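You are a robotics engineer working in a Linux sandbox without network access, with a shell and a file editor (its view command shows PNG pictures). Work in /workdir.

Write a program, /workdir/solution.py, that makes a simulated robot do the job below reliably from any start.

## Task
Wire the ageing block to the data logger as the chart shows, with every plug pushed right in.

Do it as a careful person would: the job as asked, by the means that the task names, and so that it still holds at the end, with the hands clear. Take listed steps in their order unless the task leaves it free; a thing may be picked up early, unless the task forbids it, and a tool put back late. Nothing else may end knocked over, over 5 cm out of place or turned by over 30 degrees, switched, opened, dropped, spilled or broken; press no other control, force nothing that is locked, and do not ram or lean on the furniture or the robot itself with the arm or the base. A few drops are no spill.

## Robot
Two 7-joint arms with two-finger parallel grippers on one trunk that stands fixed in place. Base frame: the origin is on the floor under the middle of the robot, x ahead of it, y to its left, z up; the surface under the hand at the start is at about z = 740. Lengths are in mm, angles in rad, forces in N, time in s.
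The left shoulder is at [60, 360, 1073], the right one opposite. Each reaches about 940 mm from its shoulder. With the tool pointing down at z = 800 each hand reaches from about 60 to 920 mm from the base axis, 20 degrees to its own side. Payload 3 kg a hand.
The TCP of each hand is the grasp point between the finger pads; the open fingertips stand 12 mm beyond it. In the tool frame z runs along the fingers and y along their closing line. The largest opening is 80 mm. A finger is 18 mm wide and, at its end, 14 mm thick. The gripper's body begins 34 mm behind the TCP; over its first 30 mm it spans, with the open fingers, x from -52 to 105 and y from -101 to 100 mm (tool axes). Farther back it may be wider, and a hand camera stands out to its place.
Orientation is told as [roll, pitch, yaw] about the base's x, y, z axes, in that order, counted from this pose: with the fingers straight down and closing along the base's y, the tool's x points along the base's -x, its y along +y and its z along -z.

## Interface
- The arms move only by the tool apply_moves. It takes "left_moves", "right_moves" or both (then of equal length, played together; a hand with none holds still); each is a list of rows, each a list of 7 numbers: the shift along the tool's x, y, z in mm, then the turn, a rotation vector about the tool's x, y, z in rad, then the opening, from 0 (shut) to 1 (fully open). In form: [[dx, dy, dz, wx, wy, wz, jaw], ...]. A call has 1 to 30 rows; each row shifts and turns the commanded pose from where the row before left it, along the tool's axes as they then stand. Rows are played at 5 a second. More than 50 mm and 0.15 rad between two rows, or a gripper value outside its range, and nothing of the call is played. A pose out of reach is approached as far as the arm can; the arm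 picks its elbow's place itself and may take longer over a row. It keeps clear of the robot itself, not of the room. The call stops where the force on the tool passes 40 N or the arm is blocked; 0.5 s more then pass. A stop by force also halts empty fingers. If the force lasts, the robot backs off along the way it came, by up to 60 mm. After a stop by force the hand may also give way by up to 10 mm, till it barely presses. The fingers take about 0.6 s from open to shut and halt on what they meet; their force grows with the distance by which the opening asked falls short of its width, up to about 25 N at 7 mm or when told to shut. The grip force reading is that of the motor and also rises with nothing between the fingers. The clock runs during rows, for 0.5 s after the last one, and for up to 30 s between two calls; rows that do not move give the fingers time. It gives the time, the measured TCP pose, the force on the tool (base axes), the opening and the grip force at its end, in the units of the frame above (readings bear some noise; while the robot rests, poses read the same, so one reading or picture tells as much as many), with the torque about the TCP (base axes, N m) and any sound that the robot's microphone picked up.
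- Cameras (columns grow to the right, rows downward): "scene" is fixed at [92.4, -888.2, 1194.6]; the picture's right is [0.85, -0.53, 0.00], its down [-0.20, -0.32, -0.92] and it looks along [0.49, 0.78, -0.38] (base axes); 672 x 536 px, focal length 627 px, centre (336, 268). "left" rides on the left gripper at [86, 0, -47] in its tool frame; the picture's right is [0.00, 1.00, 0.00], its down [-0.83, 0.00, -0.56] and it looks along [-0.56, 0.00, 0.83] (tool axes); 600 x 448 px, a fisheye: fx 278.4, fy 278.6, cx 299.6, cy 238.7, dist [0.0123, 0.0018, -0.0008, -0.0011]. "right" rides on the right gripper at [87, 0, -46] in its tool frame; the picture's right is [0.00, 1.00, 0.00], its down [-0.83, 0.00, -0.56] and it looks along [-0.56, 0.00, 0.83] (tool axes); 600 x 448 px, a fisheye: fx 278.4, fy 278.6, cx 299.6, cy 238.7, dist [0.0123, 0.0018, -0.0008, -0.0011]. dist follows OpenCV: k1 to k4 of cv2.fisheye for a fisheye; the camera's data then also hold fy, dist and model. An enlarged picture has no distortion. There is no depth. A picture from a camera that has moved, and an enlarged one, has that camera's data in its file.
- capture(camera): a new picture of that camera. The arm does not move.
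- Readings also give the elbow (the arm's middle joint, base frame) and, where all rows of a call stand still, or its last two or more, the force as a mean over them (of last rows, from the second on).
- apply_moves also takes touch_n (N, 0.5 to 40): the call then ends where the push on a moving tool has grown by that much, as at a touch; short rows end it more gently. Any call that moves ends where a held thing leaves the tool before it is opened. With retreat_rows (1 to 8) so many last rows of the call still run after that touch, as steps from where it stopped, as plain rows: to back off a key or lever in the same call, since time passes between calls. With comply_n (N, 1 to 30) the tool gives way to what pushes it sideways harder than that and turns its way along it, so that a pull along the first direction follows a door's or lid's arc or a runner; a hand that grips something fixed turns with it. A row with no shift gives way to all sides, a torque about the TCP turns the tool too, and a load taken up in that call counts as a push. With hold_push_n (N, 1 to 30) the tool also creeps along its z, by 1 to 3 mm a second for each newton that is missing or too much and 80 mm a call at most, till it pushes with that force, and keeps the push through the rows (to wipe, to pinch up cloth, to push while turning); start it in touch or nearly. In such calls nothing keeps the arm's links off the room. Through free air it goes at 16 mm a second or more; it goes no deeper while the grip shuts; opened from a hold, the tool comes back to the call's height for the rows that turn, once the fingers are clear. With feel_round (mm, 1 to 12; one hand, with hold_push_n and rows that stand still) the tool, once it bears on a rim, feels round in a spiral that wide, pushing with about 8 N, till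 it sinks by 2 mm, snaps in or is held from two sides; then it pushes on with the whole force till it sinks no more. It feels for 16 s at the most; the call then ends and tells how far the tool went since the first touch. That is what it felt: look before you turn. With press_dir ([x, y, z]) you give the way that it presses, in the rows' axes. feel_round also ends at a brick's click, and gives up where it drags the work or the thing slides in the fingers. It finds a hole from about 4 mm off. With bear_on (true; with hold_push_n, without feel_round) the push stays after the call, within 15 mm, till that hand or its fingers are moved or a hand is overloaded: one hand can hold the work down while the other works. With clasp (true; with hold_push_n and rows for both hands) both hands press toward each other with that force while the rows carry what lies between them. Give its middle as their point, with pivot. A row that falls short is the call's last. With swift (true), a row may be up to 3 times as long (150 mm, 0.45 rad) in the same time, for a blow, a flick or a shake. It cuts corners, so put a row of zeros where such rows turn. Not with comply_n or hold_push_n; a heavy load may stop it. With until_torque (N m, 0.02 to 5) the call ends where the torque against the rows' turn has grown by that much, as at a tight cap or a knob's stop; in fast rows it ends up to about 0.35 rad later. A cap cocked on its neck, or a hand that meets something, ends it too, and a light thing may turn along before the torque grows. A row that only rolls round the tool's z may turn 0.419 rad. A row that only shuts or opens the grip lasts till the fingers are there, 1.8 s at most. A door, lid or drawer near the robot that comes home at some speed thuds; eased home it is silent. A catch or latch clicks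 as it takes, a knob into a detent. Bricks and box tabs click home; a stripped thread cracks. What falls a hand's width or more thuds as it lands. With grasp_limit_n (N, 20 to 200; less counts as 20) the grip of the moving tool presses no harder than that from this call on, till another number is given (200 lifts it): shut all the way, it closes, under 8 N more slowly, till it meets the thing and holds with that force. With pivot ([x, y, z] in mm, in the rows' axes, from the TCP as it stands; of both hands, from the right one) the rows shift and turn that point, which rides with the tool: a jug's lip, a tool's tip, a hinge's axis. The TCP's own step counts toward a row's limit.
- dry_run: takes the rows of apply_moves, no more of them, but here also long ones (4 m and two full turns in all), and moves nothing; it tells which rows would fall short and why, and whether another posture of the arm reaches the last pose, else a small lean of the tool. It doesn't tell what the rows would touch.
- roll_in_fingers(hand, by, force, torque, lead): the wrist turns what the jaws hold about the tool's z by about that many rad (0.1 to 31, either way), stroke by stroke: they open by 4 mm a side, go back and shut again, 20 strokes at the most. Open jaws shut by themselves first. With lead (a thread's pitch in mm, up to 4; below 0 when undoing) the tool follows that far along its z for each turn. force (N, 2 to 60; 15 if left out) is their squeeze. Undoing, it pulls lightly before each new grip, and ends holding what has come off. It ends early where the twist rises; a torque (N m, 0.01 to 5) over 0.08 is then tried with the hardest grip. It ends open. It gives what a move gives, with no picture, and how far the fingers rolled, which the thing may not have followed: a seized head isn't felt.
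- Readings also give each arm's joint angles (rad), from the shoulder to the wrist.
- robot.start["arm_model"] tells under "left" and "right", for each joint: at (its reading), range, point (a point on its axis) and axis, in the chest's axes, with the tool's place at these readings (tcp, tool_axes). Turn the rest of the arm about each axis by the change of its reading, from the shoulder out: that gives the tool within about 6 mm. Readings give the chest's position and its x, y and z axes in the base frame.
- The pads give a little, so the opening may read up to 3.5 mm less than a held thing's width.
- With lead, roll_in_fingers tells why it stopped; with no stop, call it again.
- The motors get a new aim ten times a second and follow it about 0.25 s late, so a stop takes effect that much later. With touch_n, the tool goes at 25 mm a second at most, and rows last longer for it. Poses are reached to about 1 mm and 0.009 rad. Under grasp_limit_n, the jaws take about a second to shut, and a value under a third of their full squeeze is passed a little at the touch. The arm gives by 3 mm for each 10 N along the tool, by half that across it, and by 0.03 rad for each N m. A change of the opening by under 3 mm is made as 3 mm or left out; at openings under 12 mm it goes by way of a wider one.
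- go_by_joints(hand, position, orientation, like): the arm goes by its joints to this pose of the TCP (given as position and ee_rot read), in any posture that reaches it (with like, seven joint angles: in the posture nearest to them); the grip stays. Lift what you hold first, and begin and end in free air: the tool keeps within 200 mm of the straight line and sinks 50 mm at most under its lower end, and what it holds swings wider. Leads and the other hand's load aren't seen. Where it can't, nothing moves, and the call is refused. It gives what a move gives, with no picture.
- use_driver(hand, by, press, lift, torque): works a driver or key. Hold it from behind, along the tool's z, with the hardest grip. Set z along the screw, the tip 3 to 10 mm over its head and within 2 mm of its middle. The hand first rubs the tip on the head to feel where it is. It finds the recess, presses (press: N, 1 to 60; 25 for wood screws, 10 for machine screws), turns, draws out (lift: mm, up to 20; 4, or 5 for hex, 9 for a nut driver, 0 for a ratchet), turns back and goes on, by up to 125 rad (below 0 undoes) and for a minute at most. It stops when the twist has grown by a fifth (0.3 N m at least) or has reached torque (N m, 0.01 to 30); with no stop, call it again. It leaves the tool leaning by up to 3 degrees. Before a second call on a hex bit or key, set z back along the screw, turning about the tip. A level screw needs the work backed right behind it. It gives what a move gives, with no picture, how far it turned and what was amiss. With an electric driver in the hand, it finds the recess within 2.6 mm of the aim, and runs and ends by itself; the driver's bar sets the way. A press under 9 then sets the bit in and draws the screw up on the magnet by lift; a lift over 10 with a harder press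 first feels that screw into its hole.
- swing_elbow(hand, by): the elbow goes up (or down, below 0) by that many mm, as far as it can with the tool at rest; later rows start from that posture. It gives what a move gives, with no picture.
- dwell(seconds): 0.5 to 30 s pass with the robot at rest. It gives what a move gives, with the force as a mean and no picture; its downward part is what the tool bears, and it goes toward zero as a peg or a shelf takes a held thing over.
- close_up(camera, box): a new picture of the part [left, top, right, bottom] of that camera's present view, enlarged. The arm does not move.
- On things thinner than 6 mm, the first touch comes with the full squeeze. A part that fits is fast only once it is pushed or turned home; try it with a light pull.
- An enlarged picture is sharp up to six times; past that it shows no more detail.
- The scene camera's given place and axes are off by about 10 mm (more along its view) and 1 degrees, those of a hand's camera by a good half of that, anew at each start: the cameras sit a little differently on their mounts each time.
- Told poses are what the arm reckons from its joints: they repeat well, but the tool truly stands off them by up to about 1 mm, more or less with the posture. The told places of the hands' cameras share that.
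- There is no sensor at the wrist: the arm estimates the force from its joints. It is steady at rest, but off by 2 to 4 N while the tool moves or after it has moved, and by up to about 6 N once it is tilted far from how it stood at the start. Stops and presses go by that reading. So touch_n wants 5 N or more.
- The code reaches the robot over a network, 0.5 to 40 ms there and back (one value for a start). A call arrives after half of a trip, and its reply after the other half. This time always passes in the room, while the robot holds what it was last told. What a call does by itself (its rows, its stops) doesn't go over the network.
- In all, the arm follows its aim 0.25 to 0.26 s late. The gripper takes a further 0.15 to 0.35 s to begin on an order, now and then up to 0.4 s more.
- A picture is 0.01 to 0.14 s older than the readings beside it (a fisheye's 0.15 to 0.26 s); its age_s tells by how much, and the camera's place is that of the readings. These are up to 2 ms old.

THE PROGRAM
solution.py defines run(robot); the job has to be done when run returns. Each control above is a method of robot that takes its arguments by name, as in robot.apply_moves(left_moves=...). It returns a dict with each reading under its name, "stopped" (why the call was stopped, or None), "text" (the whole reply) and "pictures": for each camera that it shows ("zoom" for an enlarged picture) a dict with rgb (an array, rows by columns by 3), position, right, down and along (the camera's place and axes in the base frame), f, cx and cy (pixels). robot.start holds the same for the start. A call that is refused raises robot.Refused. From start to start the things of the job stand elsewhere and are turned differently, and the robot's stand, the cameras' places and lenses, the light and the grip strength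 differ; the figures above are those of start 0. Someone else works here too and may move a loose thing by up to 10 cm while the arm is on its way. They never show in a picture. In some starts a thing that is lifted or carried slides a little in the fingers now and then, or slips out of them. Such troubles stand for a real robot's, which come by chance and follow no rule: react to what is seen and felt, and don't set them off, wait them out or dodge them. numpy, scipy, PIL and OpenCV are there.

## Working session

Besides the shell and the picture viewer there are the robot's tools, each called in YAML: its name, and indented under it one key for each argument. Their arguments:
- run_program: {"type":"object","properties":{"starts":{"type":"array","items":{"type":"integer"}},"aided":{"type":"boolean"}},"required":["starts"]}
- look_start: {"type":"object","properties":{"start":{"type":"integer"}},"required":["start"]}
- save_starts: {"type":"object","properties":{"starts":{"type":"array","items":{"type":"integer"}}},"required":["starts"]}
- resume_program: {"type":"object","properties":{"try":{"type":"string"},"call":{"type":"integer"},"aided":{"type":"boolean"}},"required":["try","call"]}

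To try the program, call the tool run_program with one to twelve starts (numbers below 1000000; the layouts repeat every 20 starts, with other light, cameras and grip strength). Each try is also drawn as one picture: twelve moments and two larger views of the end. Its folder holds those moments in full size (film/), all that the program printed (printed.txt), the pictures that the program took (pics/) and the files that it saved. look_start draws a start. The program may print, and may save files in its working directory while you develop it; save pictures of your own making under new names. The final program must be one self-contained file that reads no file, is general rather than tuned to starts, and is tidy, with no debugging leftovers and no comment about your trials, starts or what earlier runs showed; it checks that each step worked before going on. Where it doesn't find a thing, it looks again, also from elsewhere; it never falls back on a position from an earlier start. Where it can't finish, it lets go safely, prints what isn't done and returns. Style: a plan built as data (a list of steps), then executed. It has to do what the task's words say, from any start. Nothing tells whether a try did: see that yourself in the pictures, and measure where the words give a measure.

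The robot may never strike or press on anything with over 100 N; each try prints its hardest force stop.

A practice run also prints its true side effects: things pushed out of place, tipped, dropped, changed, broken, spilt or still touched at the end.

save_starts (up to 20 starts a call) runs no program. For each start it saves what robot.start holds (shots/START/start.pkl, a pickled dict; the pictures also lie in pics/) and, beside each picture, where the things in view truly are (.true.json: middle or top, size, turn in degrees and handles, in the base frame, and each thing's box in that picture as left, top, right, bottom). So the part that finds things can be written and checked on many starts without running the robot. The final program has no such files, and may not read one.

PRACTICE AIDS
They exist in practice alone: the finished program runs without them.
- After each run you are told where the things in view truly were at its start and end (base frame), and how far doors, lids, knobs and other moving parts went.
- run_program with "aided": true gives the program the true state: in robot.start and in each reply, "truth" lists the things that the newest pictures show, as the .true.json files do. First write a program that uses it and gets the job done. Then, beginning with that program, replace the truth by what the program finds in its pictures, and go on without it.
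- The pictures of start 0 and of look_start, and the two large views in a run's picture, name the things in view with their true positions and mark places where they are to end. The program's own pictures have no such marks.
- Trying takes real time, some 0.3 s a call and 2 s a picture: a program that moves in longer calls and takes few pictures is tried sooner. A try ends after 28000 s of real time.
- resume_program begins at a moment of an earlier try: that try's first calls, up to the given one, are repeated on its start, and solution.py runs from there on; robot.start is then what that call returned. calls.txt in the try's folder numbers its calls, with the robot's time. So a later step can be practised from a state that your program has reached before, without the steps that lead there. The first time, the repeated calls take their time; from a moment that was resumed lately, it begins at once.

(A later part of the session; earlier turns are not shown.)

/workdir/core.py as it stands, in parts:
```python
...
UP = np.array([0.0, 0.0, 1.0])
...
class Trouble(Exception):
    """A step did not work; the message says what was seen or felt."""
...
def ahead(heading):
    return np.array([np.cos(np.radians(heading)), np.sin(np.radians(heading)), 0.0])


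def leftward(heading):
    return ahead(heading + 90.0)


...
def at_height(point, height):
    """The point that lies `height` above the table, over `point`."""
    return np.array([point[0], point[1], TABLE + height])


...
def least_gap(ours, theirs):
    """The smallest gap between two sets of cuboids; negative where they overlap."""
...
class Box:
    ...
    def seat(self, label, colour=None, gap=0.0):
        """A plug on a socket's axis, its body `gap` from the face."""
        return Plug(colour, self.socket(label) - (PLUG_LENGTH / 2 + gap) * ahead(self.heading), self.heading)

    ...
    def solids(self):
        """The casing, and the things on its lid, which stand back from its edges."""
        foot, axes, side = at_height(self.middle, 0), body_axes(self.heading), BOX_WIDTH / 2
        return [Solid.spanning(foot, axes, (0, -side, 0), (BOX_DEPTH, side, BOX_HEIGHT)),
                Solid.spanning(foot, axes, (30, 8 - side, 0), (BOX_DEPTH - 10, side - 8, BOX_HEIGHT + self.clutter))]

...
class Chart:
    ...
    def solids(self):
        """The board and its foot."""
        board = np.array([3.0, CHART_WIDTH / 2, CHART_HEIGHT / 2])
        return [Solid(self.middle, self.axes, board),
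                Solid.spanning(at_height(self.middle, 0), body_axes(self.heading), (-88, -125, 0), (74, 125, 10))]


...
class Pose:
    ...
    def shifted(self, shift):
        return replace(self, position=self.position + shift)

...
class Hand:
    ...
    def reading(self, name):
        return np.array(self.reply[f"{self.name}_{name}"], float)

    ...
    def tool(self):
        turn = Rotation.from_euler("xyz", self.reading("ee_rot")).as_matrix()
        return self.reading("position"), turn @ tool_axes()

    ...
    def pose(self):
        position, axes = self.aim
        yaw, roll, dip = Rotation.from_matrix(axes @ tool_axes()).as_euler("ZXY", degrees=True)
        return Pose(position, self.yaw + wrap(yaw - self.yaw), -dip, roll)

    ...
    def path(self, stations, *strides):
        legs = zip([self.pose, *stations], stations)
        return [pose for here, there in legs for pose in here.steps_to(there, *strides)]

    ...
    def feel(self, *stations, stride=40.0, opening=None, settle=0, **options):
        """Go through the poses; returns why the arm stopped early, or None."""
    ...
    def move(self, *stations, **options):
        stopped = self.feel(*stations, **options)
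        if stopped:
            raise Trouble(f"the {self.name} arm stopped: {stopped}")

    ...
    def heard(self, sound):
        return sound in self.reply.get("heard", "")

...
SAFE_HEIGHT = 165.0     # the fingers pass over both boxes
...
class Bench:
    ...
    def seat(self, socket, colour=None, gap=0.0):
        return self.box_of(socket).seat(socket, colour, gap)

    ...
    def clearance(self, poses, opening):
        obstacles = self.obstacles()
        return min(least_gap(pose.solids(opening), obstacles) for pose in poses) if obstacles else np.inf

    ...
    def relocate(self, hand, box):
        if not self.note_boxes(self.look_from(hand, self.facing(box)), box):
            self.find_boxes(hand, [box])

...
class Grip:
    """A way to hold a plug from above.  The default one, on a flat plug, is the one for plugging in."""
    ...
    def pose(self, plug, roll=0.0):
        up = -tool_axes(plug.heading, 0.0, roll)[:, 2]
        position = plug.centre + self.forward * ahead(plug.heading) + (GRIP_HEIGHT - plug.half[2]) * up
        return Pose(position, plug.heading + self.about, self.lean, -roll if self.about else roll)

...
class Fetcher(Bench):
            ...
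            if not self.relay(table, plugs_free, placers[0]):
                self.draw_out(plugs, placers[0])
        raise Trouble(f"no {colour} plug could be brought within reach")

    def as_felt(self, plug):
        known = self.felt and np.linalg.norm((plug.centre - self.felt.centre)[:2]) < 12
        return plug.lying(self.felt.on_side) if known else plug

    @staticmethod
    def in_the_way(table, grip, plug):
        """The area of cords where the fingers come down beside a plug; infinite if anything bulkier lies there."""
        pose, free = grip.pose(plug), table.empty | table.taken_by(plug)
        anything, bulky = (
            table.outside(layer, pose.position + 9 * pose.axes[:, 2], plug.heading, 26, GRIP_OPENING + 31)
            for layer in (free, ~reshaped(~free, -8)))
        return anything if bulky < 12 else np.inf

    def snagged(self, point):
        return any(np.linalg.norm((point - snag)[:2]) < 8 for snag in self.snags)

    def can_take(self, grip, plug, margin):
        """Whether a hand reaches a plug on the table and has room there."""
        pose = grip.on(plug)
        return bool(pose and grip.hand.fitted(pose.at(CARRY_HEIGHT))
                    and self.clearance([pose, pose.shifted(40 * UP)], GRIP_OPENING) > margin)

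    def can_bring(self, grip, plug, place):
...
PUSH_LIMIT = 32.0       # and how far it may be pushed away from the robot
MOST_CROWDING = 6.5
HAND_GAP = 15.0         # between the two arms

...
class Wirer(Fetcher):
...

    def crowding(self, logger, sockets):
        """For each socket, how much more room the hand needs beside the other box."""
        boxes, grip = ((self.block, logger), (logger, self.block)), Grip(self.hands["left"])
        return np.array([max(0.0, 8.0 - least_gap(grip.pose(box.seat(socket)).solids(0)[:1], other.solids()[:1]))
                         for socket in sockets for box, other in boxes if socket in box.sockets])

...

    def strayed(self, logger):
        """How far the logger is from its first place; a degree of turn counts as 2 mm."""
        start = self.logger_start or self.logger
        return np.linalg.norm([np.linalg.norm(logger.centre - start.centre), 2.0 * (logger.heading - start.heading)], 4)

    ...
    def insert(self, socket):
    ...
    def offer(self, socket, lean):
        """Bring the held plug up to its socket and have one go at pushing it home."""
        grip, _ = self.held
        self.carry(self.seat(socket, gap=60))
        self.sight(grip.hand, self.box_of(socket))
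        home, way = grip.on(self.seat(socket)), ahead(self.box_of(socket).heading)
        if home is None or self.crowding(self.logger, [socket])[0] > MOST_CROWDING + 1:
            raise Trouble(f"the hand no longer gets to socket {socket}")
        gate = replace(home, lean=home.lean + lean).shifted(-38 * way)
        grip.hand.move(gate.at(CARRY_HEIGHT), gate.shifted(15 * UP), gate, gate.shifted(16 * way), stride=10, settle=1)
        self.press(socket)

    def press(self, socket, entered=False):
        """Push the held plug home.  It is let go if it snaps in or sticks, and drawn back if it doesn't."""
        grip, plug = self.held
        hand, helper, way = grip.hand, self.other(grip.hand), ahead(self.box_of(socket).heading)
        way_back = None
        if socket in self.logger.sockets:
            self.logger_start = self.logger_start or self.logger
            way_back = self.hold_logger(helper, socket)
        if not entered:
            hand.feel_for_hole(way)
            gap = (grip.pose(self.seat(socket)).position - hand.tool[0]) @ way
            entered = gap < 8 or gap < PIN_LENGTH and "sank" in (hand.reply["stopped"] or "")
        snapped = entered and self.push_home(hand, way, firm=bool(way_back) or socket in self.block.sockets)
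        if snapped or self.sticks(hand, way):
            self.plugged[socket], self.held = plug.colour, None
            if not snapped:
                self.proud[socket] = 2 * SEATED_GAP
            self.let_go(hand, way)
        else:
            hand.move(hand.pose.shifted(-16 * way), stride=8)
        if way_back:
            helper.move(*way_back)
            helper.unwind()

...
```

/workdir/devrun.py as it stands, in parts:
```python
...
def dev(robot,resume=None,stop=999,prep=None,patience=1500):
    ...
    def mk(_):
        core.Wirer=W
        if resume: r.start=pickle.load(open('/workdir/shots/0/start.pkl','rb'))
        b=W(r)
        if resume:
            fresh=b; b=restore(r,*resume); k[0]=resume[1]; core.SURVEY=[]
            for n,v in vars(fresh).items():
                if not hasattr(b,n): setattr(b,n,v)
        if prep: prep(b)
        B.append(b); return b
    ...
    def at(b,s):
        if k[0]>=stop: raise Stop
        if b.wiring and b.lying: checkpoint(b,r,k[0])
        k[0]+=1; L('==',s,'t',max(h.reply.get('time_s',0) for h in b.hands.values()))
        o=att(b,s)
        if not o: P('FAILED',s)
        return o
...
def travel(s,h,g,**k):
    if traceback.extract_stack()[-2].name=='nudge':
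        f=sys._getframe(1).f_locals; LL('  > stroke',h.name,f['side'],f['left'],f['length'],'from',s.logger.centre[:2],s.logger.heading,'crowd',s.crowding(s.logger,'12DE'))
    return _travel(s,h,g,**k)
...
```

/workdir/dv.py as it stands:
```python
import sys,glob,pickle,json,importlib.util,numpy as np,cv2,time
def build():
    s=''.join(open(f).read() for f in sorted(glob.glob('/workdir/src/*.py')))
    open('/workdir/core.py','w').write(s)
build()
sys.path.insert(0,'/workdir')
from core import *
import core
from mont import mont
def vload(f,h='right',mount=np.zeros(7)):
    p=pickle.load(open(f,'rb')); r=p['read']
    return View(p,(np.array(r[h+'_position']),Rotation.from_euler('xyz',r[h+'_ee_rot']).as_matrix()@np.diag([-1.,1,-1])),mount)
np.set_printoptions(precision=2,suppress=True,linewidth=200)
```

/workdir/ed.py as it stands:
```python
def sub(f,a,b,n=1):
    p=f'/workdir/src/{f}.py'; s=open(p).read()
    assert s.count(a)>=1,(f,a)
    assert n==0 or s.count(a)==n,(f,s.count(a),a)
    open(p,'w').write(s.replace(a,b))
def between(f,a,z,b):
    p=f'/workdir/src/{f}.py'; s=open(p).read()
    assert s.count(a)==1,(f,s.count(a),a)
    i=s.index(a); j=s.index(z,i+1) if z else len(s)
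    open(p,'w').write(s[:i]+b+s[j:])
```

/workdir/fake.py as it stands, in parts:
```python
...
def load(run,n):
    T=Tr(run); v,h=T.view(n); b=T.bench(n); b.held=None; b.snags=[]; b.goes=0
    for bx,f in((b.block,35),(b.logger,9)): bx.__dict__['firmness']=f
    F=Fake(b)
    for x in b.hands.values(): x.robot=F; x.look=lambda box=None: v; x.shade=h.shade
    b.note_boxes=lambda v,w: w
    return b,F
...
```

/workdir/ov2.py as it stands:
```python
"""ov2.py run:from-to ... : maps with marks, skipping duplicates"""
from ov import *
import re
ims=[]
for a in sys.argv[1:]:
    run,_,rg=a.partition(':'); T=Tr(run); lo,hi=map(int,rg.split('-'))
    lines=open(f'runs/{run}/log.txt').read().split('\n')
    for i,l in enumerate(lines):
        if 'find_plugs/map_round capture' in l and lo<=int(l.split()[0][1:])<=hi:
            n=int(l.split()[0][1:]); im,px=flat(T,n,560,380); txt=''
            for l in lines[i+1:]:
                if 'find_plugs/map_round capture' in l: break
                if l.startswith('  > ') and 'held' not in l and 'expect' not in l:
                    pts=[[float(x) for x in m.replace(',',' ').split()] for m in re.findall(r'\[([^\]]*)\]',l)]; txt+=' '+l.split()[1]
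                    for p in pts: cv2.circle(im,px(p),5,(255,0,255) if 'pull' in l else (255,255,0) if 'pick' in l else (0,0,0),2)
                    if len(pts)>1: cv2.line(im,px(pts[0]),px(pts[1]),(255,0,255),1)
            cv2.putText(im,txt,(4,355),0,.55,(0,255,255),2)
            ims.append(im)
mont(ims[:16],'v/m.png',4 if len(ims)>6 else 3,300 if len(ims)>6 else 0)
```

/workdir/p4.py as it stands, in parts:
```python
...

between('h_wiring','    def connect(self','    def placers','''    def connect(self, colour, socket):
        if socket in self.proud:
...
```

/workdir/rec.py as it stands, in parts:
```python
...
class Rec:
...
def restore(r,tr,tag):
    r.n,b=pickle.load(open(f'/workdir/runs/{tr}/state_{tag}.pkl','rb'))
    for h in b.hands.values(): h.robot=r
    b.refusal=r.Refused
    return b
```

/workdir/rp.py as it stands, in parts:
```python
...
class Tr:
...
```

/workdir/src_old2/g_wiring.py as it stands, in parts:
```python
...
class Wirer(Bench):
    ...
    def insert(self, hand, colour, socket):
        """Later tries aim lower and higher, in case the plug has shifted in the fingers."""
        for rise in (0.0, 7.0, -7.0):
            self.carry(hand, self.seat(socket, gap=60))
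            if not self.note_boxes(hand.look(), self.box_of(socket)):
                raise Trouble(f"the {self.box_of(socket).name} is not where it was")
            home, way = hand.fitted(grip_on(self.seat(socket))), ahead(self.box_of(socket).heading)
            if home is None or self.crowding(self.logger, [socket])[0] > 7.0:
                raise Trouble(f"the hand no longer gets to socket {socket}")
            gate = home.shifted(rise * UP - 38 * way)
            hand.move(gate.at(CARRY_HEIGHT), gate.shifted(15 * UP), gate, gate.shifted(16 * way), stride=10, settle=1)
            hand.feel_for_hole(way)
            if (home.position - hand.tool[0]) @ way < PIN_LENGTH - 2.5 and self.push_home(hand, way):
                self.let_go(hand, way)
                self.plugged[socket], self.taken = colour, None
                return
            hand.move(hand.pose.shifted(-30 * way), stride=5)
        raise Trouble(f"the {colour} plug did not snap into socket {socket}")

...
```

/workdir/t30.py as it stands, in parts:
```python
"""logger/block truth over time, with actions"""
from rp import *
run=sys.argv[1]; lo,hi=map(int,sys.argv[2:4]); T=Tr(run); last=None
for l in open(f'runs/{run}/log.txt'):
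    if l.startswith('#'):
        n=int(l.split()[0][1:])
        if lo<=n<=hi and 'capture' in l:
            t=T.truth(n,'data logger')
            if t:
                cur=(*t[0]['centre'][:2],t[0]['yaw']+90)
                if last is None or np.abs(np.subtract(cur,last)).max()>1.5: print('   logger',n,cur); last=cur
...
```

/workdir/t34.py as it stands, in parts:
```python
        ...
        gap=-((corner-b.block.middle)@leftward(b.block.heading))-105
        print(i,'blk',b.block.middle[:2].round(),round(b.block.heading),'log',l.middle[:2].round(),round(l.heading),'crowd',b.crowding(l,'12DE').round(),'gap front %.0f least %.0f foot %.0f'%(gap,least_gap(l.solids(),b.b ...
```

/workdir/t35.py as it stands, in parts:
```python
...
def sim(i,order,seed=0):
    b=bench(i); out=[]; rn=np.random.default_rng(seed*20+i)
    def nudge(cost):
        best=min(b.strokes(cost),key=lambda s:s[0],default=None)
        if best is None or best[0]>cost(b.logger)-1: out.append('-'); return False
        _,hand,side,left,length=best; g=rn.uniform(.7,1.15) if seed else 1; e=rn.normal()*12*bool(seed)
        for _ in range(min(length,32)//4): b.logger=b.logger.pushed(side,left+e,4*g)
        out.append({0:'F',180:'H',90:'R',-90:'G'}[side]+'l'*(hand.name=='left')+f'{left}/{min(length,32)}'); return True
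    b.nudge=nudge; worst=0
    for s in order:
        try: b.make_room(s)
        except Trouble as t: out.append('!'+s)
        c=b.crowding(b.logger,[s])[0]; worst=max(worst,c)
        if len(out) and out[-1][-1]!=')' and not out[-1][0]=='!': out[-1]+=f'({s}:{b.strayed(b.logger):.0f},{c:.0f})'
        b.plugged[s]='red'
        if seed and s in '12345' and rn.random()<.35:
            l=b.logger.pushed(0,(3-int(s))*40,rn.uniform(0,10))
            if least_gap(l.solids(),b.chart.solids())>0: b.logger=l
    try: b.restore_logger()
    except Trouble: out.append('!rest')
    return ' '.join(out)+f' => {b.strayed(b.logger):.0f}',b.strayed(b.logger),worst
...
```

```bash
cd /workdir; ./sm2 039; grep -n "^== (\|^!! \|^  > \|passed its" runs/039_start78/log.txt | sed 's/stopped in row \([0-9]*\) ([a-z]* hand): the force on the tool passed its limit at \([0-9]*\).*/FORCE\2 row \1/; s/array//g' | cut -c1-170; python ov2.py 039_start78:137-400
```

```text
start78  7:red2=nnpoFLo!A.rdnpoFL!B.rdpoFLo!A.rd# 8:redA=poFLo | 4ACD strayed 23 real 856
      A the hand no longer gets to socket 
      B the right hand did not get hold of the  plug in the other one
3:== ('connect', 'red', '2') t 256.7
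4:  > nudge 
7:  > stroke right 180 -80 40 from [ 614.4 -146. ] -1.63 crowd [25.7 24.9  0.   0. ]
14:  > nudge 
17:  > stroke right 180 -60 8 from [ 595.6 -143.3] 7.74 crowd [10.8 10.8  0.   0. ]
30:  > pick ('left', 0.0, 20.0) (([ 447.5, -334.5,  746.5]), -21, '')
37:  > held [-1.3 -1.   1.6] 0
38:  > offer 2 1.0
42:  > held [-1.6 -1.   0.7] 5
51:#177 press/push_home l 3 [503.2, -117.6, 793.0] [0, -18, 11] F [3.8, -2.0, 0.2] w 20.9 FORCE40 row 3
55:  > level
67:  > offer 2 1.0
71:  > held [-0.8 -0.6  3.6] 3
72:!! connect red 2: the hand no longer gets to socket 2
73:  > recover
76:  > put_down (([ 448.4, -333.2,  746.5]), -21, '')
86:  > nudge 
89:  > stroke right 180 0 8 from [ 595.2 -142. ] 9.49 crowd [6.3 6.3 0.  0. ]
102:  > pick ('left', 0.0, 20.0) (([ 455.3, -209.1,  746.5]), 11, '')
109:  > held [-2. -1.  1.] 0
110:  > offer 2 1.0
114:  > held [-2.6 -1.1 -8.5] -1
122:#236 press/push_home l 3 [511.1, -119.6, 794.2] [-1, -14, 10] F [-4.5, 1.5, 1.9] w 20.7 FORCE40 row 3
126:  > level
135:!! connect red 2: the right hand did not get hold of the red plug in the other one
136:  > recover
139:  > put_down (([ 455.8, -210. ,  746.5]), 11, '')
154:  > pick ('left', 0.0, 20.0) (([ 454.6, -208.2,  746.5]), -1, '')
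161:  > held [-1.1 -0.6  4.3] -17
162:  > offer 2 1.0
166:  > held [-1.8 -0.5  4. ] -17
175:#281 press/push_home l 3 [492.7, -117.5, 799.1] [0, -20, 8] F [-0.5, -1.6, 0.5] w 21.3 FORCE40 row 3
179:  > level
191:  > offer 2 1.0
195:  > held [-3.7 -0.8  3.5] -2
196:!! connect red 2: the hand no longer gets to socket 2
197:  > recover
200:  > put_down (([ 454.2, -207.6,  746.5]), 0, '')
210:!! FAILED ('connect', 'red', '2')
212:== ('connect', 'red', 'A') t 610.1
218:  > pick ('left', 0.0, 20.0) (([ 454.5, -206.5,  746.5]), -16, '')
225:  > held [-1.2 -0.6  4.3] -17
226:  > offer A 1.0
230:  > held [-0.6 -0.5  4.5] -18
234:#327 press/push_home l 3 [457.0, 167.4, 798.9] [0, -19, 3] F [-3.9, -0.8, -0.6] w 21.3 FORCE40 row 3
237:  > level
249:  > offer A 1.0
253:  > held [-3.  -0.6 -0.3] 1
260:!! plugged 4ACD strayed 23 real 856 cpu 11 06:39:42
```

```bash
cd /workdir; cat > t48.py <<'E'
import re,glob,sys,numpy as np
rows=[]
for f in sorted(sum([glob.glob(f'runs/{r}*/log.txt') for r in sys.argv[1:]],[])):
    L=open(f).read().split('\n')
    for i,l in enumerate(L):
        if l.startswith('  > offer'):
            seg=[]
            for m in L[i+1:]:
                if m.startswith('==') or m.startswith('  > ') and 'held' not in m: break
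                seg.append(m)
            held=[m for m in seg if '> held' in m]; fe=[m for m in seg if 'feel_for_hole' in m]; pu=[m for m in seg if 'push_home' in m]
            gate=[m for m in seg if 'insert/offer' in m]
            if not held or not fe: continue
            num=lambda s:[float(x) for x in re.findall(r'-?\d+\.?\d*',s)]
            h=num(held[-1]); a=num(gate[0].split(' ',3)[3]); b=num(fe[0].split(' ',3)[3])
            rows.append(dict(f=f[5:16],s=l.split()[2],ln=float(l.split()[3]),h=h,dz=b[2]-a[2],dl=b[4]-a[4],dy=b[5]-a[5],n=len(pu),ok=any('snap' in m for m in fe+pu),hold=any('bear_down' in m for m in seg),F=[round(-num(m.split(' F ')[1])[0]) if 'passed' not in m else 40 for m in pu]))
import collections
print(len(rows),'ok',sum(r['ok'] for r in rows),collections.Counter((r['ok'],r['n']) for r in rows))
print('logger unheld',collections.Counter((r['s'],r['ok']) for r in rows if r['s'] in '12345' and not r['hold']))
print('pitch ok',sorted(collections.Counter(round(r['h'][3]) for r in rows if r['ok']).items()))
print('dl ok',sorted(collections.Counter(round(r['dl']) for r in rows if r['ok']).items()))
print('dz ok',sorted(collections.Counter(round(r['dz']) for r in rows if r['ok']).items()))
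for r in rows:
    if not r['ok'] or r['n']>2: print(r['f'],r['s'],r['ln'],'OK' if r['ok'] else '--',r['h'],'dz %.1f dl %d dy %d'%(r['dz'],r['dl'],r['dy']),'hold'*r['hold'],r['F'])
E
python t48.py 034 038 039
```

```text
Traceback (most recent call last):
  File "/workdir/t48.py", line 16, in <module>
    rows.append(dict(f=f[5:16],s=l.split()[2],ln=float(l.split()[3]),h=h,dz=b[2]-a[2],dl=b[4]-a[4],dy=b[5]-a[5],n=len(pu),ok=any('snap' in m for m in fe+pu),hold=any('bear_down' in m for m in seg),F=[round(-num(m.split(' F ')[1])[0]) if 'passed' not in m else 40 for m in pu]))
                                                                                 ~^^^
IndexError: list index out of range
```

```bash
cd /workdir; sed -i "s/gate=\[m for m in seg if 'insert\/offer' in m\]/gate=[m for m in seg if 'insert\/offer' in m and ' F ' in m]/; s/pu=\[m for m in seg if 'push_home' in m\]/pu=[m for m in seg if 'push_home' in m]/" t48.py; python t48.py 034 038 039
```

```text
264 ok 227 Counter({(True, 1): 209, (False, 1): 22, (True, 2): 14, (False, 2): 8, (False, 3): 6, (True, 0): 2, (True, 3): 2, (False, 0): 1})
logger unheld Counter({('4', True): 20, ('2', True): 15, ('3', True): 12, ('5', False): 9, ('5', True): 7, ('2', False): 4, ('4', False): 4, ('1', True): 3, ('3', False): 1, ('1', False): 1})
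pitch ok [(-4, 1), (-3, 1), (-2, 3), (-1, 16), (0, 167), (1, 26), (2, 7), (3, 2), (4, 2), (5, 1), (10, 1)]
dl ok [(-1, 8), (0, 203), (1, 13), (2, 2), (3, 1)]
dz ok [(-5, 2), (-4, 3), (-3, 5), (-2, 23), (-1, 35), (0, 57), (1, 32), (2, 32), (3, 22), (4, 11), (5, 4), (6, 1)]
034_start41 2 1.0 -- [-1.0, 0.3, 2.7, -12.0] dz -1.3 dl 1 dy 0  [21]
034_start41 5 1.0 -- [-0.5, 0.3, 0.5, 1.0] dz -3.9 dl 0 dy 0  [15]
034_start41 5 1.0 -- [-0.8, 0.4, -1.3, 1.0] dz -2.9 dl 0 dy 1  [15]
034_start41 5 -2.0 -- [-0.9, 0.7, -1.6, 5.0] dz -2.7 dl 0 dy 1  [16]
034_start41 5 1.0 -- [-2.1, 0.3, -0.6, 1.0] dz -2.2 dl -1 dy 2  [16]
034_start41 5 1.0 -- [-1.1, -0.6, -0.3, 0.0] dz -4.0 dl 0 dy 2  [13]
034_start41 1 1.0 -- [-1.6, 0.3, 0.4, 3.0] dz -0.7 dl 0 dy 2 hold [40]
034_start42 E 1.0 -- [1.2, -0.5, 3.4, -12.0] dz 2.1 dl 0 dy 2  [26, 30, 31]
034_start44 2 1.0 -- [0.3, 0.5, -2.9, 2.0] dz 1.1 dl 0 dy 1  [14]
034_start44 3 1.0 -- [1.9, 0.9, -1.0, 12.0] dz 0.5 dl 1 dy 1 hold []
034_start47 3 1.0 -- [-0.2, 0.2, 0.3, 0.0] dz -0.4 dl 0 dy 2  [16]
034_start47 3 1.0 OK [-0.8, -0.3, -0.5, 1.0] dz -1.5 dl 0 dy 1 hold [21, 31, 40]
034_start48 A 1.0 -- [-3.7, 0.2, 5.8, -23.0] dz 2.8 dl 1 dy 0  [29, 40]
034_start49 1 1.0 -- [-1.8, -1.3, 0.6, -7.0] dz 0.3 dl 0 dy 1 hold [25, 40]
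034_start51 E 1.0 -- [-1.9, -0.3, 2.4, -10.0] dz 1.4 dl -1 dy 1  [26, 40]
034_start51 5 1.0 -- [-7.2, -1.3, 1.8, -13.0] dz 1.9 dl 0 dy 0  [10]
034_start51 5 1.0 -- [-7.3, -0.7, 1.7, -10.0] dz 4.1 dl -2 dy 2  [9]
034_start51 5 -2.0 -- [-7.1, -1.3, 1.8, -10.0] dz 0.5 dl -1 dy 4  [7]
034_start51 5 1.0 -- [-8.3, -1.4, 0.5, -5.0] dz 6.0 dl 0 dy 0  [6]
038_start66 4 1.0 -- [-0.1, 0.3, 0.2, 0.0] dz 1.6 dl 0 dy 0  [18]
038_start66 4 1.0 -- [-0.3, 0.9, -1.5, 1.0] dz 2.2 dl 1 dy 1  [10]
038_start66 4 -2.0 -- [-0.1, 0.8, -1.1, 4.0] dz 1.5 dl 0 dy 1  [13]
038_start66 4 1.0 -- [-0.1, 0.7, -0.3, 1.0] dz 2.6 dl 0 dy 1  [17]
038_start68 1 1.0 -- [-1.0, -0.2, 0.1, 0.0] dz 3.8 dl 1 dy 2 hold [40]
038_start69 2 1.0 -- [-4.8, 1.3, -0.3, 0.0] dz 0.2 dl 1 dy 1  [11]
038_start69 2 1.0 -- [-4.9, 0.2, -0.7, 2.0] dz -0.7 dl 0 dy 2  [15]
038_start73 B 1.0 OK [-0.7, 1.0, 0.5, 5.0] dz -0.2 dl 0 dy 1  [21, 29, 14]
038_start74 5 1.0 -- [-0.4, -0.3, -0.3, 1.0] dz -1.1 dl 0 dy 1 hold [40]
038_start78 5 1.0 -- [-1.1, -0.4, 1.1, 2.0] dz -0.2 dl 0 dy 1 hold [23, 40]
038_start78 2 1.0 -- [1.1, -0.4, -3.9, 12.0] dz -2.8 dl 1 dy 0 hold [23, 33, 34]
038_start78 E 1.0 -- [-0.9, -0.8, -0.4, 7.0] dz 1.9 dl 0 dy 5  [23, 36, 40]
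038_start78 E 1.0 -- [-1.5, -0.1, -0.1, 2.0] dz 1.6 dl 0 dy 4  [24, 40]
038_start78 E -2.0 -- [-2.3, -1.3, -0.0, 8.0] dz 0.1 dl 0 dy 3  [28, 32, 30]
038_start78 E 1.0 -- [-3.9, -0.9, 0.1, 3.0] dz 1.1 dl 0 dy 1  [23, 40]
038_start78 1 1.0 -- [0.2, 0.2, 0.0, 0.0] dz -1.7 dl 0 dy 1  [9]
039_start78 2 1.0 -- [-1.6, -1.0, 0.7, 5.0] dz 0.9 dl 0 dy 2 hold [16, 28, 40]
039_start78 2 1.0 -- [-2.6, -1.1, -8.5, -1.0] dz 1.7 dl -1 dy 6 hold [22, 40]
039_start78 2 1.0 -- [-1.8, -0.5, 4.0, -17.0] dz 2.9 dl -1 dy 0 hold [20, 33, 40]
039_start78 A 1.0 -- [-0.6, -0.5, 4.5, -18.0] dz 0.5 dl -1 dy 1  [25, 40]
```

```bash
cd /workdir; sed -i "s/dz=b\[2\]-a\[2\],dl=b\[4\]-a\[4\],dy=b\[5\]-a\[5\]/dz=b[3]-a[3],dl=b[5]-a[5],dy=b[6]-a[6]/" t48.py; python t48.py 038 039; for f in runs/038*/log.txt; do echo -n "${f:9:8} "; awk '/> offer [1-5]/{s=$3; printf " %s",s} /bear_down/{printf "h"}' $f; echo; done
```

```text
137 ok 118 Counter({(True, 1): 107, (False, 1): 9, (True, 2): 9, (False, 2): 5, (False, 3): 5, (True, 0): 1, (True, 3): 1})
logger unheld Counter({('4', True): 11, ('2', True): 7, ('3', True): 7, ('4', False): 4, ('1', True): 3, ('5', True): 3, ('2', False): 2, ('1', False): 1})
pitch ok [(-2, 1), (-1, 6), (0, 90), (1, 13), (2, 4), (3, 2), (4, 1), (5, 1)]
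dl ok [(0, 16), (1, 94), (2, 8)]
dz ok [(-3, 1), (-2, 5), (-1, 28), (0, 65), (1, 15), (2, 4)]
038_start66 4 1.0 -- [-0.1, 0.3, 0.2, 0.0] dz -0.9 dl 0 dy 0  [18]
038_start66 4 1.0 -- [-0.3, 0.9, -1.5, 1.0] dz 1.0 dl 1 dy -1  [10]
038_start66 4 -2.0 -- [-0.1, 0.8, -1.1, 4.0] dz 1.6 dl 1 dy 0  [13]
038_start66 4 1.0 -- [-0.1, 0.7, -0.3, 1.0] dz -0.3 dl 1 dy 0  [17]
038_start68 1 1.0 -- [-1.0, -0.2, 0.1, 0.0] dz 0.3 dl 2 dy 0 hold [40]
038_start69 2 1.0 -- [-4.8, 1.3, -0.3, 0.0] dz 1.7 dl 1 dy -1  [11]
038_start69 2 1.0 -- [-4.9, 0.2, -0.7, 2.0] dz -0.3 dl 2 dy 0  [15]
038_start73 B 1.0 OK [-0.7, 1.0, 0.5, 5.0] dz -3.1 dl 1 dy 1  [21, 29, 14]
038_start74 5 1.0 -- [-0.4, -0.3, -0.3, 1.0] dz 1.0 dl 1 dy -1 hold [40]
038_start78 5 1.0 -- [-1.1, -0.4, 1.1, 2.0] dz -1.2 dl 1 dy 0 hold [23, 40]
038_start78 2 1.0 -- [1.1, -0.4, -3.9, 12.0] dz -0.9 dl 0 dy 0 hold [23, 33, 34]
038_start78 E 1.0 -- [-0.9, -0.8, -0.4, 7.0] dz -0.5 dl 5 dy -2  [23, 36, 40]
038_start78 E 1.0 -- [-1.5, -0.1, -0.1, 2.0] dz 0.1 dl 4 dy -1  [24, 40]
038_start78 E -2.0 -- [-2.3, -1.3, -0.0, 8.0] dz 5.2 dl 3 dy 1  [28, 32, 30]
038_start78 E 1.0 -- [-3.9, -0.9, 0.1, 3.0] dz -0.6 dl 1 dy 0  [23, 40]
038_start78 1 1.0 -- [0.2, 0.2, 0.0, 0.0] dz 0.3 dl 1 dy 1  [9]
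039_start78 2 1.0 -- [-1.6, -1.0, 0.7, 5.0] dz -2.2 dl 2 dy 0 hold [16, 28, 40]
039_start78 2 1.0 -- [-2.6, -1.1, -8.5, -1.0] dz 0.2 dl 6 dy 1 hold [22, 40]
039_start78 2 1.0 -- [-1.8, -0.5, 4.0, -17.0] dz 3.5 dl 0 dy -1 hold [20, 33, 40]
039_start78 A 1.0 -- [-0.6, -0.5, 4.5, -18.0] dz 4.4 dl 1 dy 0  [25, 40]
start66/  4 4 4 4 4 2 5h 3 1
start68/  4 5h 2h 1h 1h 3
start69/  4h 5h 2 2 2 3
start71/  4 2 1 5 3
start72/  4 5h 2 3h 1h
start73/  4 2 5 3 1h
start74/  4 5h 5h 2 2h 3h 1h
start75/  4 5h 2 3 1h
start76/  4 2h 5h 3h 1h
start77/  4 5 2 1h 3
start78/  4 5h 2h 2h 3h 1 1
start79/  4 3h 5h 2h 1h
```

```bash
cd /workdir; grep -n "checkpoint [456] " runs/038_start66/log.txt; ./lgn 038_start66 62 122 130 | grep -v "join\|part\|level/"; python t30.py 038_start66 60 160 | grep logger
```

```text
42:== checkpoint 4 call 35
68:== checkpoint 5 call 55
182:== checkpoint 6 call 148
#62 fetch/pick l 17 [563.1,-28.3,841.2] [0,-20,-97] F [0.9,1.3,-1.2] w 27.2  
#63 fetch/pick capture left
#64 fetch/pick l 5 [563.1,-29.6,781.0] [0,-20,-98] F [0.8,1.7,-0.3] w 27.2  
#65 fetch/pick l 6 [562.9,-29.7,756.6] [0,-20,-98] F [1.6,1.4,1.5] w 27.2  
#66 pick/set_opening l 5 [563.0,-29.6,756.6] [0,-20,-97] F [1.8,1.4,1.1] w 21.4  
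#67 connect/fetch capture left
  > held [-1.1  0.1  0.2] 0
  > offer 4 1.0
#68 offer/carry l 20 [641.0,-144.4,864.7] [0,-20,4] F [-0.1,0.3,0.7] w 21.4  
#69 offer/sight l 3 [641.1,-145.0,887.5] [0,-20,4] F [-0.5,0.0,0.4] w 21.4  
#70 offer/sight capture left
  > held [-0.1  0.3  0.2] 0
#71 insert/offer l 15 [680.3,-142.8,794.6] [0,-21,4] F [0.8,1.0,0.0] w 21.4  
#72 offer/feel_for_hole l 2 [696.9,-141.2,793.7] [0,-21,4] F [-1.3,0.3,1.4] w 21.4 it sank and bears again,or is held from two sid
#73 offer/push_home l 2 [700.7,-142.5,793.4] [0,-20,4] F [-18.2,4.8,4.0] w 21.4  
#74 insert/offer l 6 [678.3,-142.6,793.2] [0,-21,4] F [0.3,0.8,1.0] w 21.4  
  > level
  > offer 4 1.0
#86 offer/carry l 14 [642.4,-145.4,864.5] [0,-20,4] F [0.1,2.4,0.1] w 21.1  
#87 offer/sight l 3 [642.1,-145.5,886.2] [0,-20,4] F [0.5,1.5,0.9] w 21.1  
#88 offer/sight capture left
  > held [-0.3  0.9 -1.5] 1
#89 insert/offer l 15 [681.9,-144.6,794.6] [0,-21,5] F [2.4,1.7,0.3] w 21.1  
#90 offer/feel_for_hole l 2 [699.2,-142.4,795.6] [1,-20,4] F [-0.1,1.6,-0.1] w 21.1 it sank and bears again,or is held from two si
#91 offer/push_home l 2 [705.7,-143.8,795.2] [1,-19,4] F [-10.3,2.6,0.4] w 21.1  
#92 insert/offer l 7 [681.0,-143.6,795.1] [1,-20,4] F [1.6,0.6,0.5] w 21.1  
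  > offer 4 -2.0
#93 offer/carry l 7 [645.0,-147.6,865.0] [0,-20,5] F [1.5,0.5,0.7] w 21.1  
#94 offer/sight l 3 [645.2,-147.6,886.6] [0,-20,5] F [1.8,0.0,0.0] w 21.1  
#95 offer/sight capture left
  > held [-0.1  0.8 -1.1] 4
#96 insert/offer l 14 [681.4,-143.7,794.4] [0,-18,4] F [-0.8,1.5,-0.1] w 21.1  
#97 offer/feel_for_hole l 2 [697.9,-142.2,796.0] [0,-17,4] F [-0.6,1.9,-0.4] w 21.1 it sank and bears again,or is held from two si
#98 offer/push_home l 2 [704.2,-143.2,795.8] [1,-17,4] F [-13.0,3.8,2.5] w 21.1  
#99 insert/offer l 6 [679.4,-143.4,795.9] [0,-17,4] F [-0.1,0.1,0.8] w 21.1  
  > level
  > offer 4 1.0
#111 offer/carry l 14 [643.2,-147.7,865.0] [0,-20,4] F [1.6,2.2,0.5] w 21.1  
#112 offer/sight l 3 [642.9,-147.3,887.1] [0,-20,4] F [0.5,1.1,-0.4] w 21.1  
#113 offer/sight capture left
  > held [-0.1  0.7 -0.3] 1
#114 insert/offer l 15 [680.4,-144.6,794.7] [0,-21,4] F [1.2,1.6,-1.2] w 21.1  
#115 offer/feel_for_hole l 2 [696.8,-142.0,794.4] [0,-20,4] F [-0.6,-0.2,-0.8] w 21.1 it sank and bears again,or is held from two 
#116 offer/push_home l 2 [700.8,-143.5,794.5] [0,-19,4] F [-17.0,3.8,2.0] w 21.1  
#117 insert/offer l 6 [678.1,-142.8,794.2] [0,-20,4] F [2.0,1.2,1.4] w 21.1  
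!! connect green 4: the green plug did not snap into socket 4
  > recover
#118 works/recover r 1 [368.6,-469.2,1021.5] [0,0,0] F [-0.3,0.1,2.4] w 43.5  
#119 works/recover l 2 [658.0,-144.5,793.9] [0,-20,4] F [2.3,0.8,-0.5] w 21.1  
  > put_down (([561.3,-36.4,746.5]),-97,'')
#120 put_down/carry l 18 [562.3,-29.6,865.3] [0,-20,-97] F [0.7,-1.5,-0.3] w 21.1  
#121 put_down/lay_down l 6 [562.4,-30.0,781.8] [0,-20,-97] F [-0.1,0.2,1.4] w 21.1  
#122 put_down/lay_down l 5 [562.7,-29.6,757.7] [0,-20,-97] F [0.3,-0.3,1.8] w 21.1  
   logger 63 (783.0, -95.0, 4.0)
   logger 128 (785.0, -96.0, 5.0)
   logger 157 (792.0, -124.0, 9.0)
```

```bash
cd /workdir; cat > p5.py <<'E'
from ed import *
between('h_wiring','    @staticmethod\n    def push_home','    @staticmethod\n    def sticks','''    @staticmethod
    def push_home(hand, way):
        """Short pushes from where the pins have entered, till the plug snaps in or something else gives way."""
        start = hand.pose
        for depth in (10.5, 13, 16):
            if (hand.heard("snap") or (hand.tool[0] - start.position) @ way > 9
                    or hand.feel(start.shifted(depth * way), stride=20, settle=1)):
                break
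        return hand.heard("snap")

''')
sub('h_wiring','''self.push_home(hand, way, firm=bool(way_back) or socket in self.block.sockets)''','''self.push_home(hand, way)''')
between('h_wiring','    def crowding(self','    def strayed','''    def elbow_room(self, logger, sockets):
        """For each socket, the gap between the other box and a hand that has pushed a plug home there."""
        boxes, grip = ((self.block, logger), (logger, self.block)), Grip(self.hands["left"])
        return np.array([least_gap(grip.pose(box.seat(socket)).solids(0)[:1], other.solids()[:1])
                         for socket in sockets for box, other in boxes if socket in box.sockets])

    def make_room(self, socket):
        """The hand is wider than a socket row's margin, so the other box must not stand too proud."""
        waiting = [socket] + [other for box in self.boxes for other in box.sockets if other not in self.plugged]
        weights = np.r_[6.0, np.full(len(waiting) - 1, 1.0)]

        def cost(logger):
            lack = np.maximum([[8.0], [13.0]] - self.elbow_room(logger, waiting), 0)
            return [1.0, 0.5] @ lack @ weights + self.strayed(logger) ** 2 / 80

        for enough in np.linspace(6.0, LEAST_ROOM, 10):
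            if self.elbow_room(self.logger, [socket])[0] > enough or not self.nudge(cost):
                break
        if self.elbow_room(self.logger, [socket])[0] < LEAST_ROOM:
            raise Trouble(f"there is no room for the hand at socket {socket}")

''')
sub('h_wiring','MOST_CROWDING = 6.5\n','LEAST_ROOM = 1.5        # between the palm and the other box\n')
sub('h_wiring','self.crowding(self.logger, [socket])[0] > MOST_CROWDING + 1','self.elbow_room(self.logger, [socket])[0] < LEAST_ROOM - 1')
E
python p5.py; sed -i "s/'crowd',s.crowding(/'room',s.elbow_room(/" devrun.py; sed -i 's/b.crowding(l,/b.elbow_room(l,/' t34.py; sed -i 's/c=b.crowding(b.logger,\[s\])\[0\]/c=8-b.elbow_room(b.logger,[s])[0]/' t35.py; time python t35.py
```

```text
9 2 F0/28(D:27,-5) G0/32(1:51,1) R-15/28 - => 42
15 8 G-45/32 F-60/32(D:35,-0) R45/24 G45/8 R45/8 G45/16 G15/32 G-45/20(E:76,-0) R-30/32 R-15/32 => 36
17 8 G-45/32 F40/32 F-20/12(D:40,-4) Gl-45/32 G-45/16(1:75,-5) H40/32 R-45/32 => 37
180 2.1166666666666667 fails 0
real	1m32.409s
user	2m50.844s
sys	0m0.154s
```

```bash
cd /workdir; grep -h -B2 "nudge . [0-9]* .*passed its limit" runs/038*/log.txt | cut -c1-200 | head -24; python - <<'E'
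from rp import *
for run,ns in(('038_start78',(264,265,445,446)),):
    T=Tr(run)
    for n in ns: o=T.R[n][2]; print(n,o['right_joint angles'],o['right_elbow'],o['right_ft_torque']); 
    print(T.R[265][2]['text'][:600])
E
```

```text
#140 make_room/nudge r 4 [686.3, -160.6, 905.1] [0, -12, -4] F [-0.5, -0.5, 0.4] w 0.0  
#141 make_room/nudge r 8 [686.1, -160.5, 834.2] [0, -12, -4] F [-1.2, -0.1, -0.4] w 0.0  
#142 make_room/nudge r 5 [693.8, -159.1, 834.2] [0, -11, -4] F [-2.0, 1.3, -0.9] w 0.0 stopped in row 5 (right hand): the force on the tool passed its limit at 40 N (the readings are from after the st
--
#263 make_room/nudge r 4 [449.3, -180.9, 904.2] [0, -12, -22] F [0.3, 1.3, 0.1] w 0.0  
#264 make_room/nudge r 8 [450.1, -180.9, 834.2] [0, -12, -22] F [-1.4, 0.7, -1.7] w 0.0  
#265 make_room/nudge r 11 [461.5, -187.2, 836.1] [0, -12, -21] F [-0.4, 1.0, -0.5] w 0.0 stopped in row 7 (right hand): the force on the tool passed its limit at 40 N (the readings are from after the 
--
#271 make_room/nudge r 4 [453.7, -186.8, 905.6] [0, -12, -19] F [-1.8, 0.0, 1.3] w 0.0  
#272 make_room/nudge r 8 [454.8, -187.2, 834.2] [0, -12, -20] F [0.4, 1.8, 0.7] w 0.0  
#273 make_room/nudge r 11 [466.9, -192.0, 836.0] [-1, -11, -19] F [-2.5, 2.2, -1.3] w 0.0 stopped in row 7 (right hand): the force on the tool passed its limit at 40 N (the readings are from after the
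--
#444 make_room/nudge r 4 [455.0, -200.8, 905.4] [0, -12, -9] F [-0.8, 0.7, 1.3] w 0.0  
#445 make_room/nudge r 8 [454.4, -200.5, 833.2] [0, -12, -9] F [-1.1, 0.1, -0.1] w 0.0  
#446 make_room/nudge r 7 [464.6, -201.8, 835.1] [0, -12, -8] F [-3.2, -0.5, 2.7] w 0.0 stopped in row 6 (right hand): the force on the tool passed its limit at 40 N (the readings are from after the st
--
#452 make_room/nudge r 4 [456.9, -201.7, 905.6] [0, -12, -8] F [-1.5, 0.0, 0.1] w 0.0  
#453 make_room/nudge r 8 [456.1, -201.5, 833.6] [0, -12, -8] F [0.5, -0.7, -0.2] w 0.0  
#454 make_room/nudge r 7 [466.2, -203.0, 834.6] [0, -12, -8] F [-1.8, 1.7, 1.2] w 0.0 stopped in row 6 (right hand): the force on the tool passed its limit at 40 N (the readings are from after the sto
--
#460 make_room/nudge r 4 [459.0, -202.9, 904.7] [0, -12, -7] F [0.9, -0.6, 0.7] w 0.0  
#461 make_room/nudge r 8 [458.8, -202.9, 833.3] [0, -12, -7] F [-0.2, 2.1, 0.3] w 0.0  
#462 make_room/nudge r 6 [468.3, -203.0, 834.6] [0, -12, -7] F [-0.4, 2.6, 0.0] w 0.0 stopped in row 6 (right hand): the force on the tool passed its limit at 40 N (the readings are from after the sto
264 [-1.763, -0.237, 2.292, 2.714, 0.08, 0.141, 0.852] [145.0, -247.2, 1367.2] [0.01, -0.1, -0.04]
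265 [-1.826, -0.241, 2.325, 2.686, 0.101, 0.166, 0.794] [150.8, -249.0, 1366.0] [0.08, 0.28, -0.06]
445 [-1.368, -0.511, 2.026, 2.634, 1.178, 0.312, -0.243] [95.0, -162.9, 1331.0] [0.13, 0.14, 0.06]
446 [-1.395, -0.525, 2.023, 2.609, 1.159, 0.34, -0.248] [100.1, -159.9, 1328.1] [0.13, 0.08, 0.1]
time_s: 465.0
left_position: [370.1, 469.9, 1019.7]
left_ee_rot: [0.0, -0.003, 0.002]
left_force: [0.4, 1.5, 0.8]
left_ft_torque: [-0.29, 0.03, 0.05]
left_gripper_width: 80.1
left_grip_force: 0.0
left_joint angles: [-2.265, 1.36, 2.087, 2.712, -1.019, 1.578, 0.506]
left_elbow: [-76.9, 636.9, 1178.9]
right_position: [461.5, -187.2, 836.1]
right_ee_rot: [-0.003, -0.201, -0.366]
right_force: [-0.4, 1.0, -0.5]
right_ft_torque: [0.08, 0.28, -0.06]
right_gripper_width: 0.0
right_grip_force: 33.6
right_joint angles: [-1.826, -0.241, 2.325, 2.686, 0.101, 0.166, 0.794]
right_elbow: [150.8, -249.0, 1366
```

```bash
cd /workdir; cat > solution.py <<'E'
import sys; sys.path.insert(0,'/workdir')
from devrun import *
def run(robot):
    r=Rec(robot); r.start=pickle.load(open('/workdir/shots/0/start.pkl','rb')); b=restore(r,'038_start78',7); h=b.hands['right']
    for left,lean,height,rise in [(-80,12,94,None),(80,12,94,None),(-80,12,92,.28),(80,12,92,.28),(-80,0,92,.15),(80,0,92,.15),(-80,12,94,None),(-80,12,92,.28)]:
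        b.relocate(h,b.logger); l=b.logger; way=ahead(l.heading); length=12
        s=Pose(at_height(l.centre+left*leftward(l.heading)-78*way,height),l.heading,lean)
        e=s.shifted((length+9)*way+(0.2*length if rise is None else rise*(length+9))*UP)
        if b.clearance([s],0)<2: print('skip',left); continue
        b.travel(h,s.at(SAFE_HEIGHT),opening=0); h.move(s,stride=10,touch_n=12)
        st=h.feel(e,stride=4); F=h.reading('force')
        eased=replace(h.pose,position=h.tool[0]-4*way); h.move(eased,eased.at(SAFE_HEIGHT),stride=20); b.relocate(h,b.logger)
        print(left,lean,rise,'STOP' if st else F,(b.logger.centre-l.centre)[:2],round(b.logger.heading-l.heading,1))
E
python -c "import dv"
```

```text
(no output)
```

resume_program:
  try: "038_start78"
  call: 137
  aided: true

```text
start 78: the program ran to its end; ended at 351 s after 64 calls; force stops 3, the hardest at 40 N; side effects: none; picture: runs/040_start78/film.png
truly, at the start (base frame, mm): red lead middle [331.0, -262.0, 742.0]; red plug middle [469.0, -289.0, 746.0], turned -111.0 degrees; red plug middle [451.0, -335.0, 746.0], turned -111.0 degrees; yellow lead middle [534.0, 306.0, 742.0]; yellow plug middle [655.0, 324.0, 746.0], turned -67.0 degrees; yellow plug middle [674.0, 278.0, 746.0], turned -67.0 degrees; green lead middle [426.0, -2.0, 742.0]; green plug middle [459.0, -139.0, 746.0], turned -177.0 degrees; green plug middle [409.0, -142.0, 746.0], turned -177.0 degrees; blue lead middle [394.0, 249.0, 742.0]; blue plug middle [532.0, 279.0, 746.0], turned -88.0 degrees; blue plug middle [534.0, 229.0, 746.0], turned -88.0 degrees; black lead middle [544.0, -373.0, 742.0]; black plug middle [665.0, -300.0, 746.0], turned -69.0 degrees; black plug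 middle [683.0, -347.0, 746.0], turned -69.0 degrees; ageing block middle [553.0, 91.0, 800.0], turned -87.0 degrees
truly, at the end (base frame, mm): red lead middle [331.0, -262.0, 742.0]; red plug middle [469.0, -289.0, 746.0], turned -111.0 degrees; red plug middle [451.0, -335.0, 746.0], turned -111.0 degrees; yellow lead middle [534.0, 306.0, 742.0]; yellow plug middle [655.0, 324.0, 746.0], turned -67.0 degrees; yellow plug middle [674.0, 278.0, 746.0], turned -67.0 degrees; green lead middle [451.0, -73.0, 766.0]; green plug middle [582.0, -199.0, 785.0], turned -82.0 degrees; green plug middle [478.0, 87.0, 785.0], turned -86.0 degrees; blue lead middle [380.0, 165.0, 751.0]; blue plug middle [529.0, 278.0, 746.0], turned -75.0 degrees; blue plug middle [482.0, 48.0, 785.0], turned -88.0 degrees; black lead middle [544.0, -373.0, 742.0]; black plug middle [665.0, -300.0, 746.0], turned -69.0 degrees; black plug middle [683.0, -347.0, 746.0], turned -69.0 degrees; data logger middle [648.0, -149.0, 790.0], turned -82.0 degrees
-80 12 None [-16.3  -5.5   6.2] [ 5.7 -1.9] 3.2
80 12 None STOP [0.9 0.9] -0.9
-80 12 0.28 [-12.1  -5.1   1.3] [ 5.5 -1.8] 3.1
80 12 0.28 STOP [2.5 1.2] -1.5
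-80 0 0.15 [-15.1  -8.3   3.2] [ 4.2 -1.2] 2.4
80 0 0.15 [-13.3   1.7   3.8] [4.  1.5] -2.2
-80 12 None [-15.3  -5.4   3.6] [ 5.2 -1.2] 2.9
-80 12 0.28 STOP [ 5.  -1.2] 2.7
```

```bash
cd /workdir; sed -i 's/for left,lean,height,rise in .*/for left,lean,height,rise in [(-80,-6,94,None),(80,-6,94,None),(-80,3,94,None),(80,3,94,None),(-80,-6,94,None),(80,-6,94,None),(-80,3,94,None),(80,3,94,None),(-80,-6,94,None),(80,-6,94,None),(0,-6,94,None),(0,3,94,None)]:/' solution.py
```

```text
(no output)
```

resume_program:
  try: "038_start78"
  call: 137

```text
start 78: the program ran to its end; ended at 398 s after 96 calls; force stops 4, the hardest at 40 N; side effects: none; picture: runs/041_start78/film.png
truly, at the start (base frame, mm): red lead middle [331.0, -262.0, 742.0]; red plug middle [469.0, -289.0, 746.0], turned -111.0 degrees; red plug middle [451.0, -335.0, 746.0], turned -111.0 degrees; yellow lead middle [534.0, 306.0, 742.0]; yellow plug middle [655.0, 324.0, 746.0], turned -67.0 degrees; yellow plug middle [674.0, 278.0, 746.0], turned -67.0 degrees; green lead middle [426.0, -2.0, 742.0]; green plug middle [459.0, -139.0, 746.0], turned -177.0 degrees; green plug middle [409.0, -142.0, 746.0], turned -177.0 degrees; blue lead middle [394.0, 249.0, 742.0]; blue plug middle [532.0, 279.0, 746.0], turned -88.0 degrees; blue plug middle [534.0, 229.0, 746.0], turned -88.0 degrees; black lead middle [544.0, -373.0, 742.0]; black plug middle [665.0, -300.0, 746.0], turned -69.0 degrees; black plug middle [683.0, -347.0, 746.0], turned -69.0 degrees; ageing block middle [553.0, 91.0, 800.0], turned -87.0 degrees
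truly, at the end (base frame, mm): red lead middle [331.0, -262.0, 742.0]; red plug middle [469.0, -289.0, 746.0], turned -111.0 degrees; red plug middle [451.0, -335.0, 746.0], turned -111.0 degrees; yellow lead middle [534.0, 306.0, 742.0]; yellow plug middle [655.0, 324.0, 746.0], turned -67.0 degrees; yellow plug middle [674.0, 278.0, 746.0], turned -67.0 degrees; green lead middle [452.0, -65.0, 765.0]; green plug middle [590.0, -184.0, 785.0], turned -90.0 degrees; green plug middle [478.0, 87.0, 785.0], turned -86.0 degrees; blue lead middle [380.0, 165.0, 751.0]; blue plug middle [529.0, 278.0, 746.0], turned -75.0 degrees; blue plug middle [482.0, 48.0, 785.0], turned -88.0 degrees; black lead middle [544.0, -373.0, 742.0]; black plug middle [665.0, -300.0, 746.0], turned -69.0 degrees; black plug middle [683.0, -347.0, 746.0], turned -69.0 degrees; data logger middle [664.0, -144.0, 790.0], turned -90.0 degrees
-80 -6 None [-16.   -4.3   6. ] [ 4.7 -1. ] 2.2
80 -6 None [-12.3   4.    2.9] [4.2 1.2] -2.3
-80 3 None [-10.2  -5.8   1. ] [ 5.  -0.8] 3.0
80 3 None STOP [2.6 1.3] -1.5
-80 -6 None STOP [ 1.8 -1.1] 1.1
80 -6 None STOP [3.3 0.8] -1.7
-80 3 None [-12.   -3.3   1.3] [ 4.8 -0.9] 2.4
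80 3 None [-13.4   5.7   0.6] [4.4 1.7] -2.5
-80 -6 None [-14.9  -3.4   4.3] [ 4.1 -1.3] 2.3
80 -6 None STOP [3.  1.3] -1.8
0 -6 None [-19.8  -0.6   1.9] [5.9 0.2] 0.1
0 3 None [-15.6   1.9  -1.5] [ 6.6 -1. ] 1.0
```

```bash
cd /workdir; sed -i 's/for left,lean,height,rise in .*/for left,lean,height,rise in [(s*k,12,94,None) for k in (60,60,60,45,45,45) for s in (-1,1)]:/; s/length=12/length=10/' solution.py
```

```text
(no output)
```

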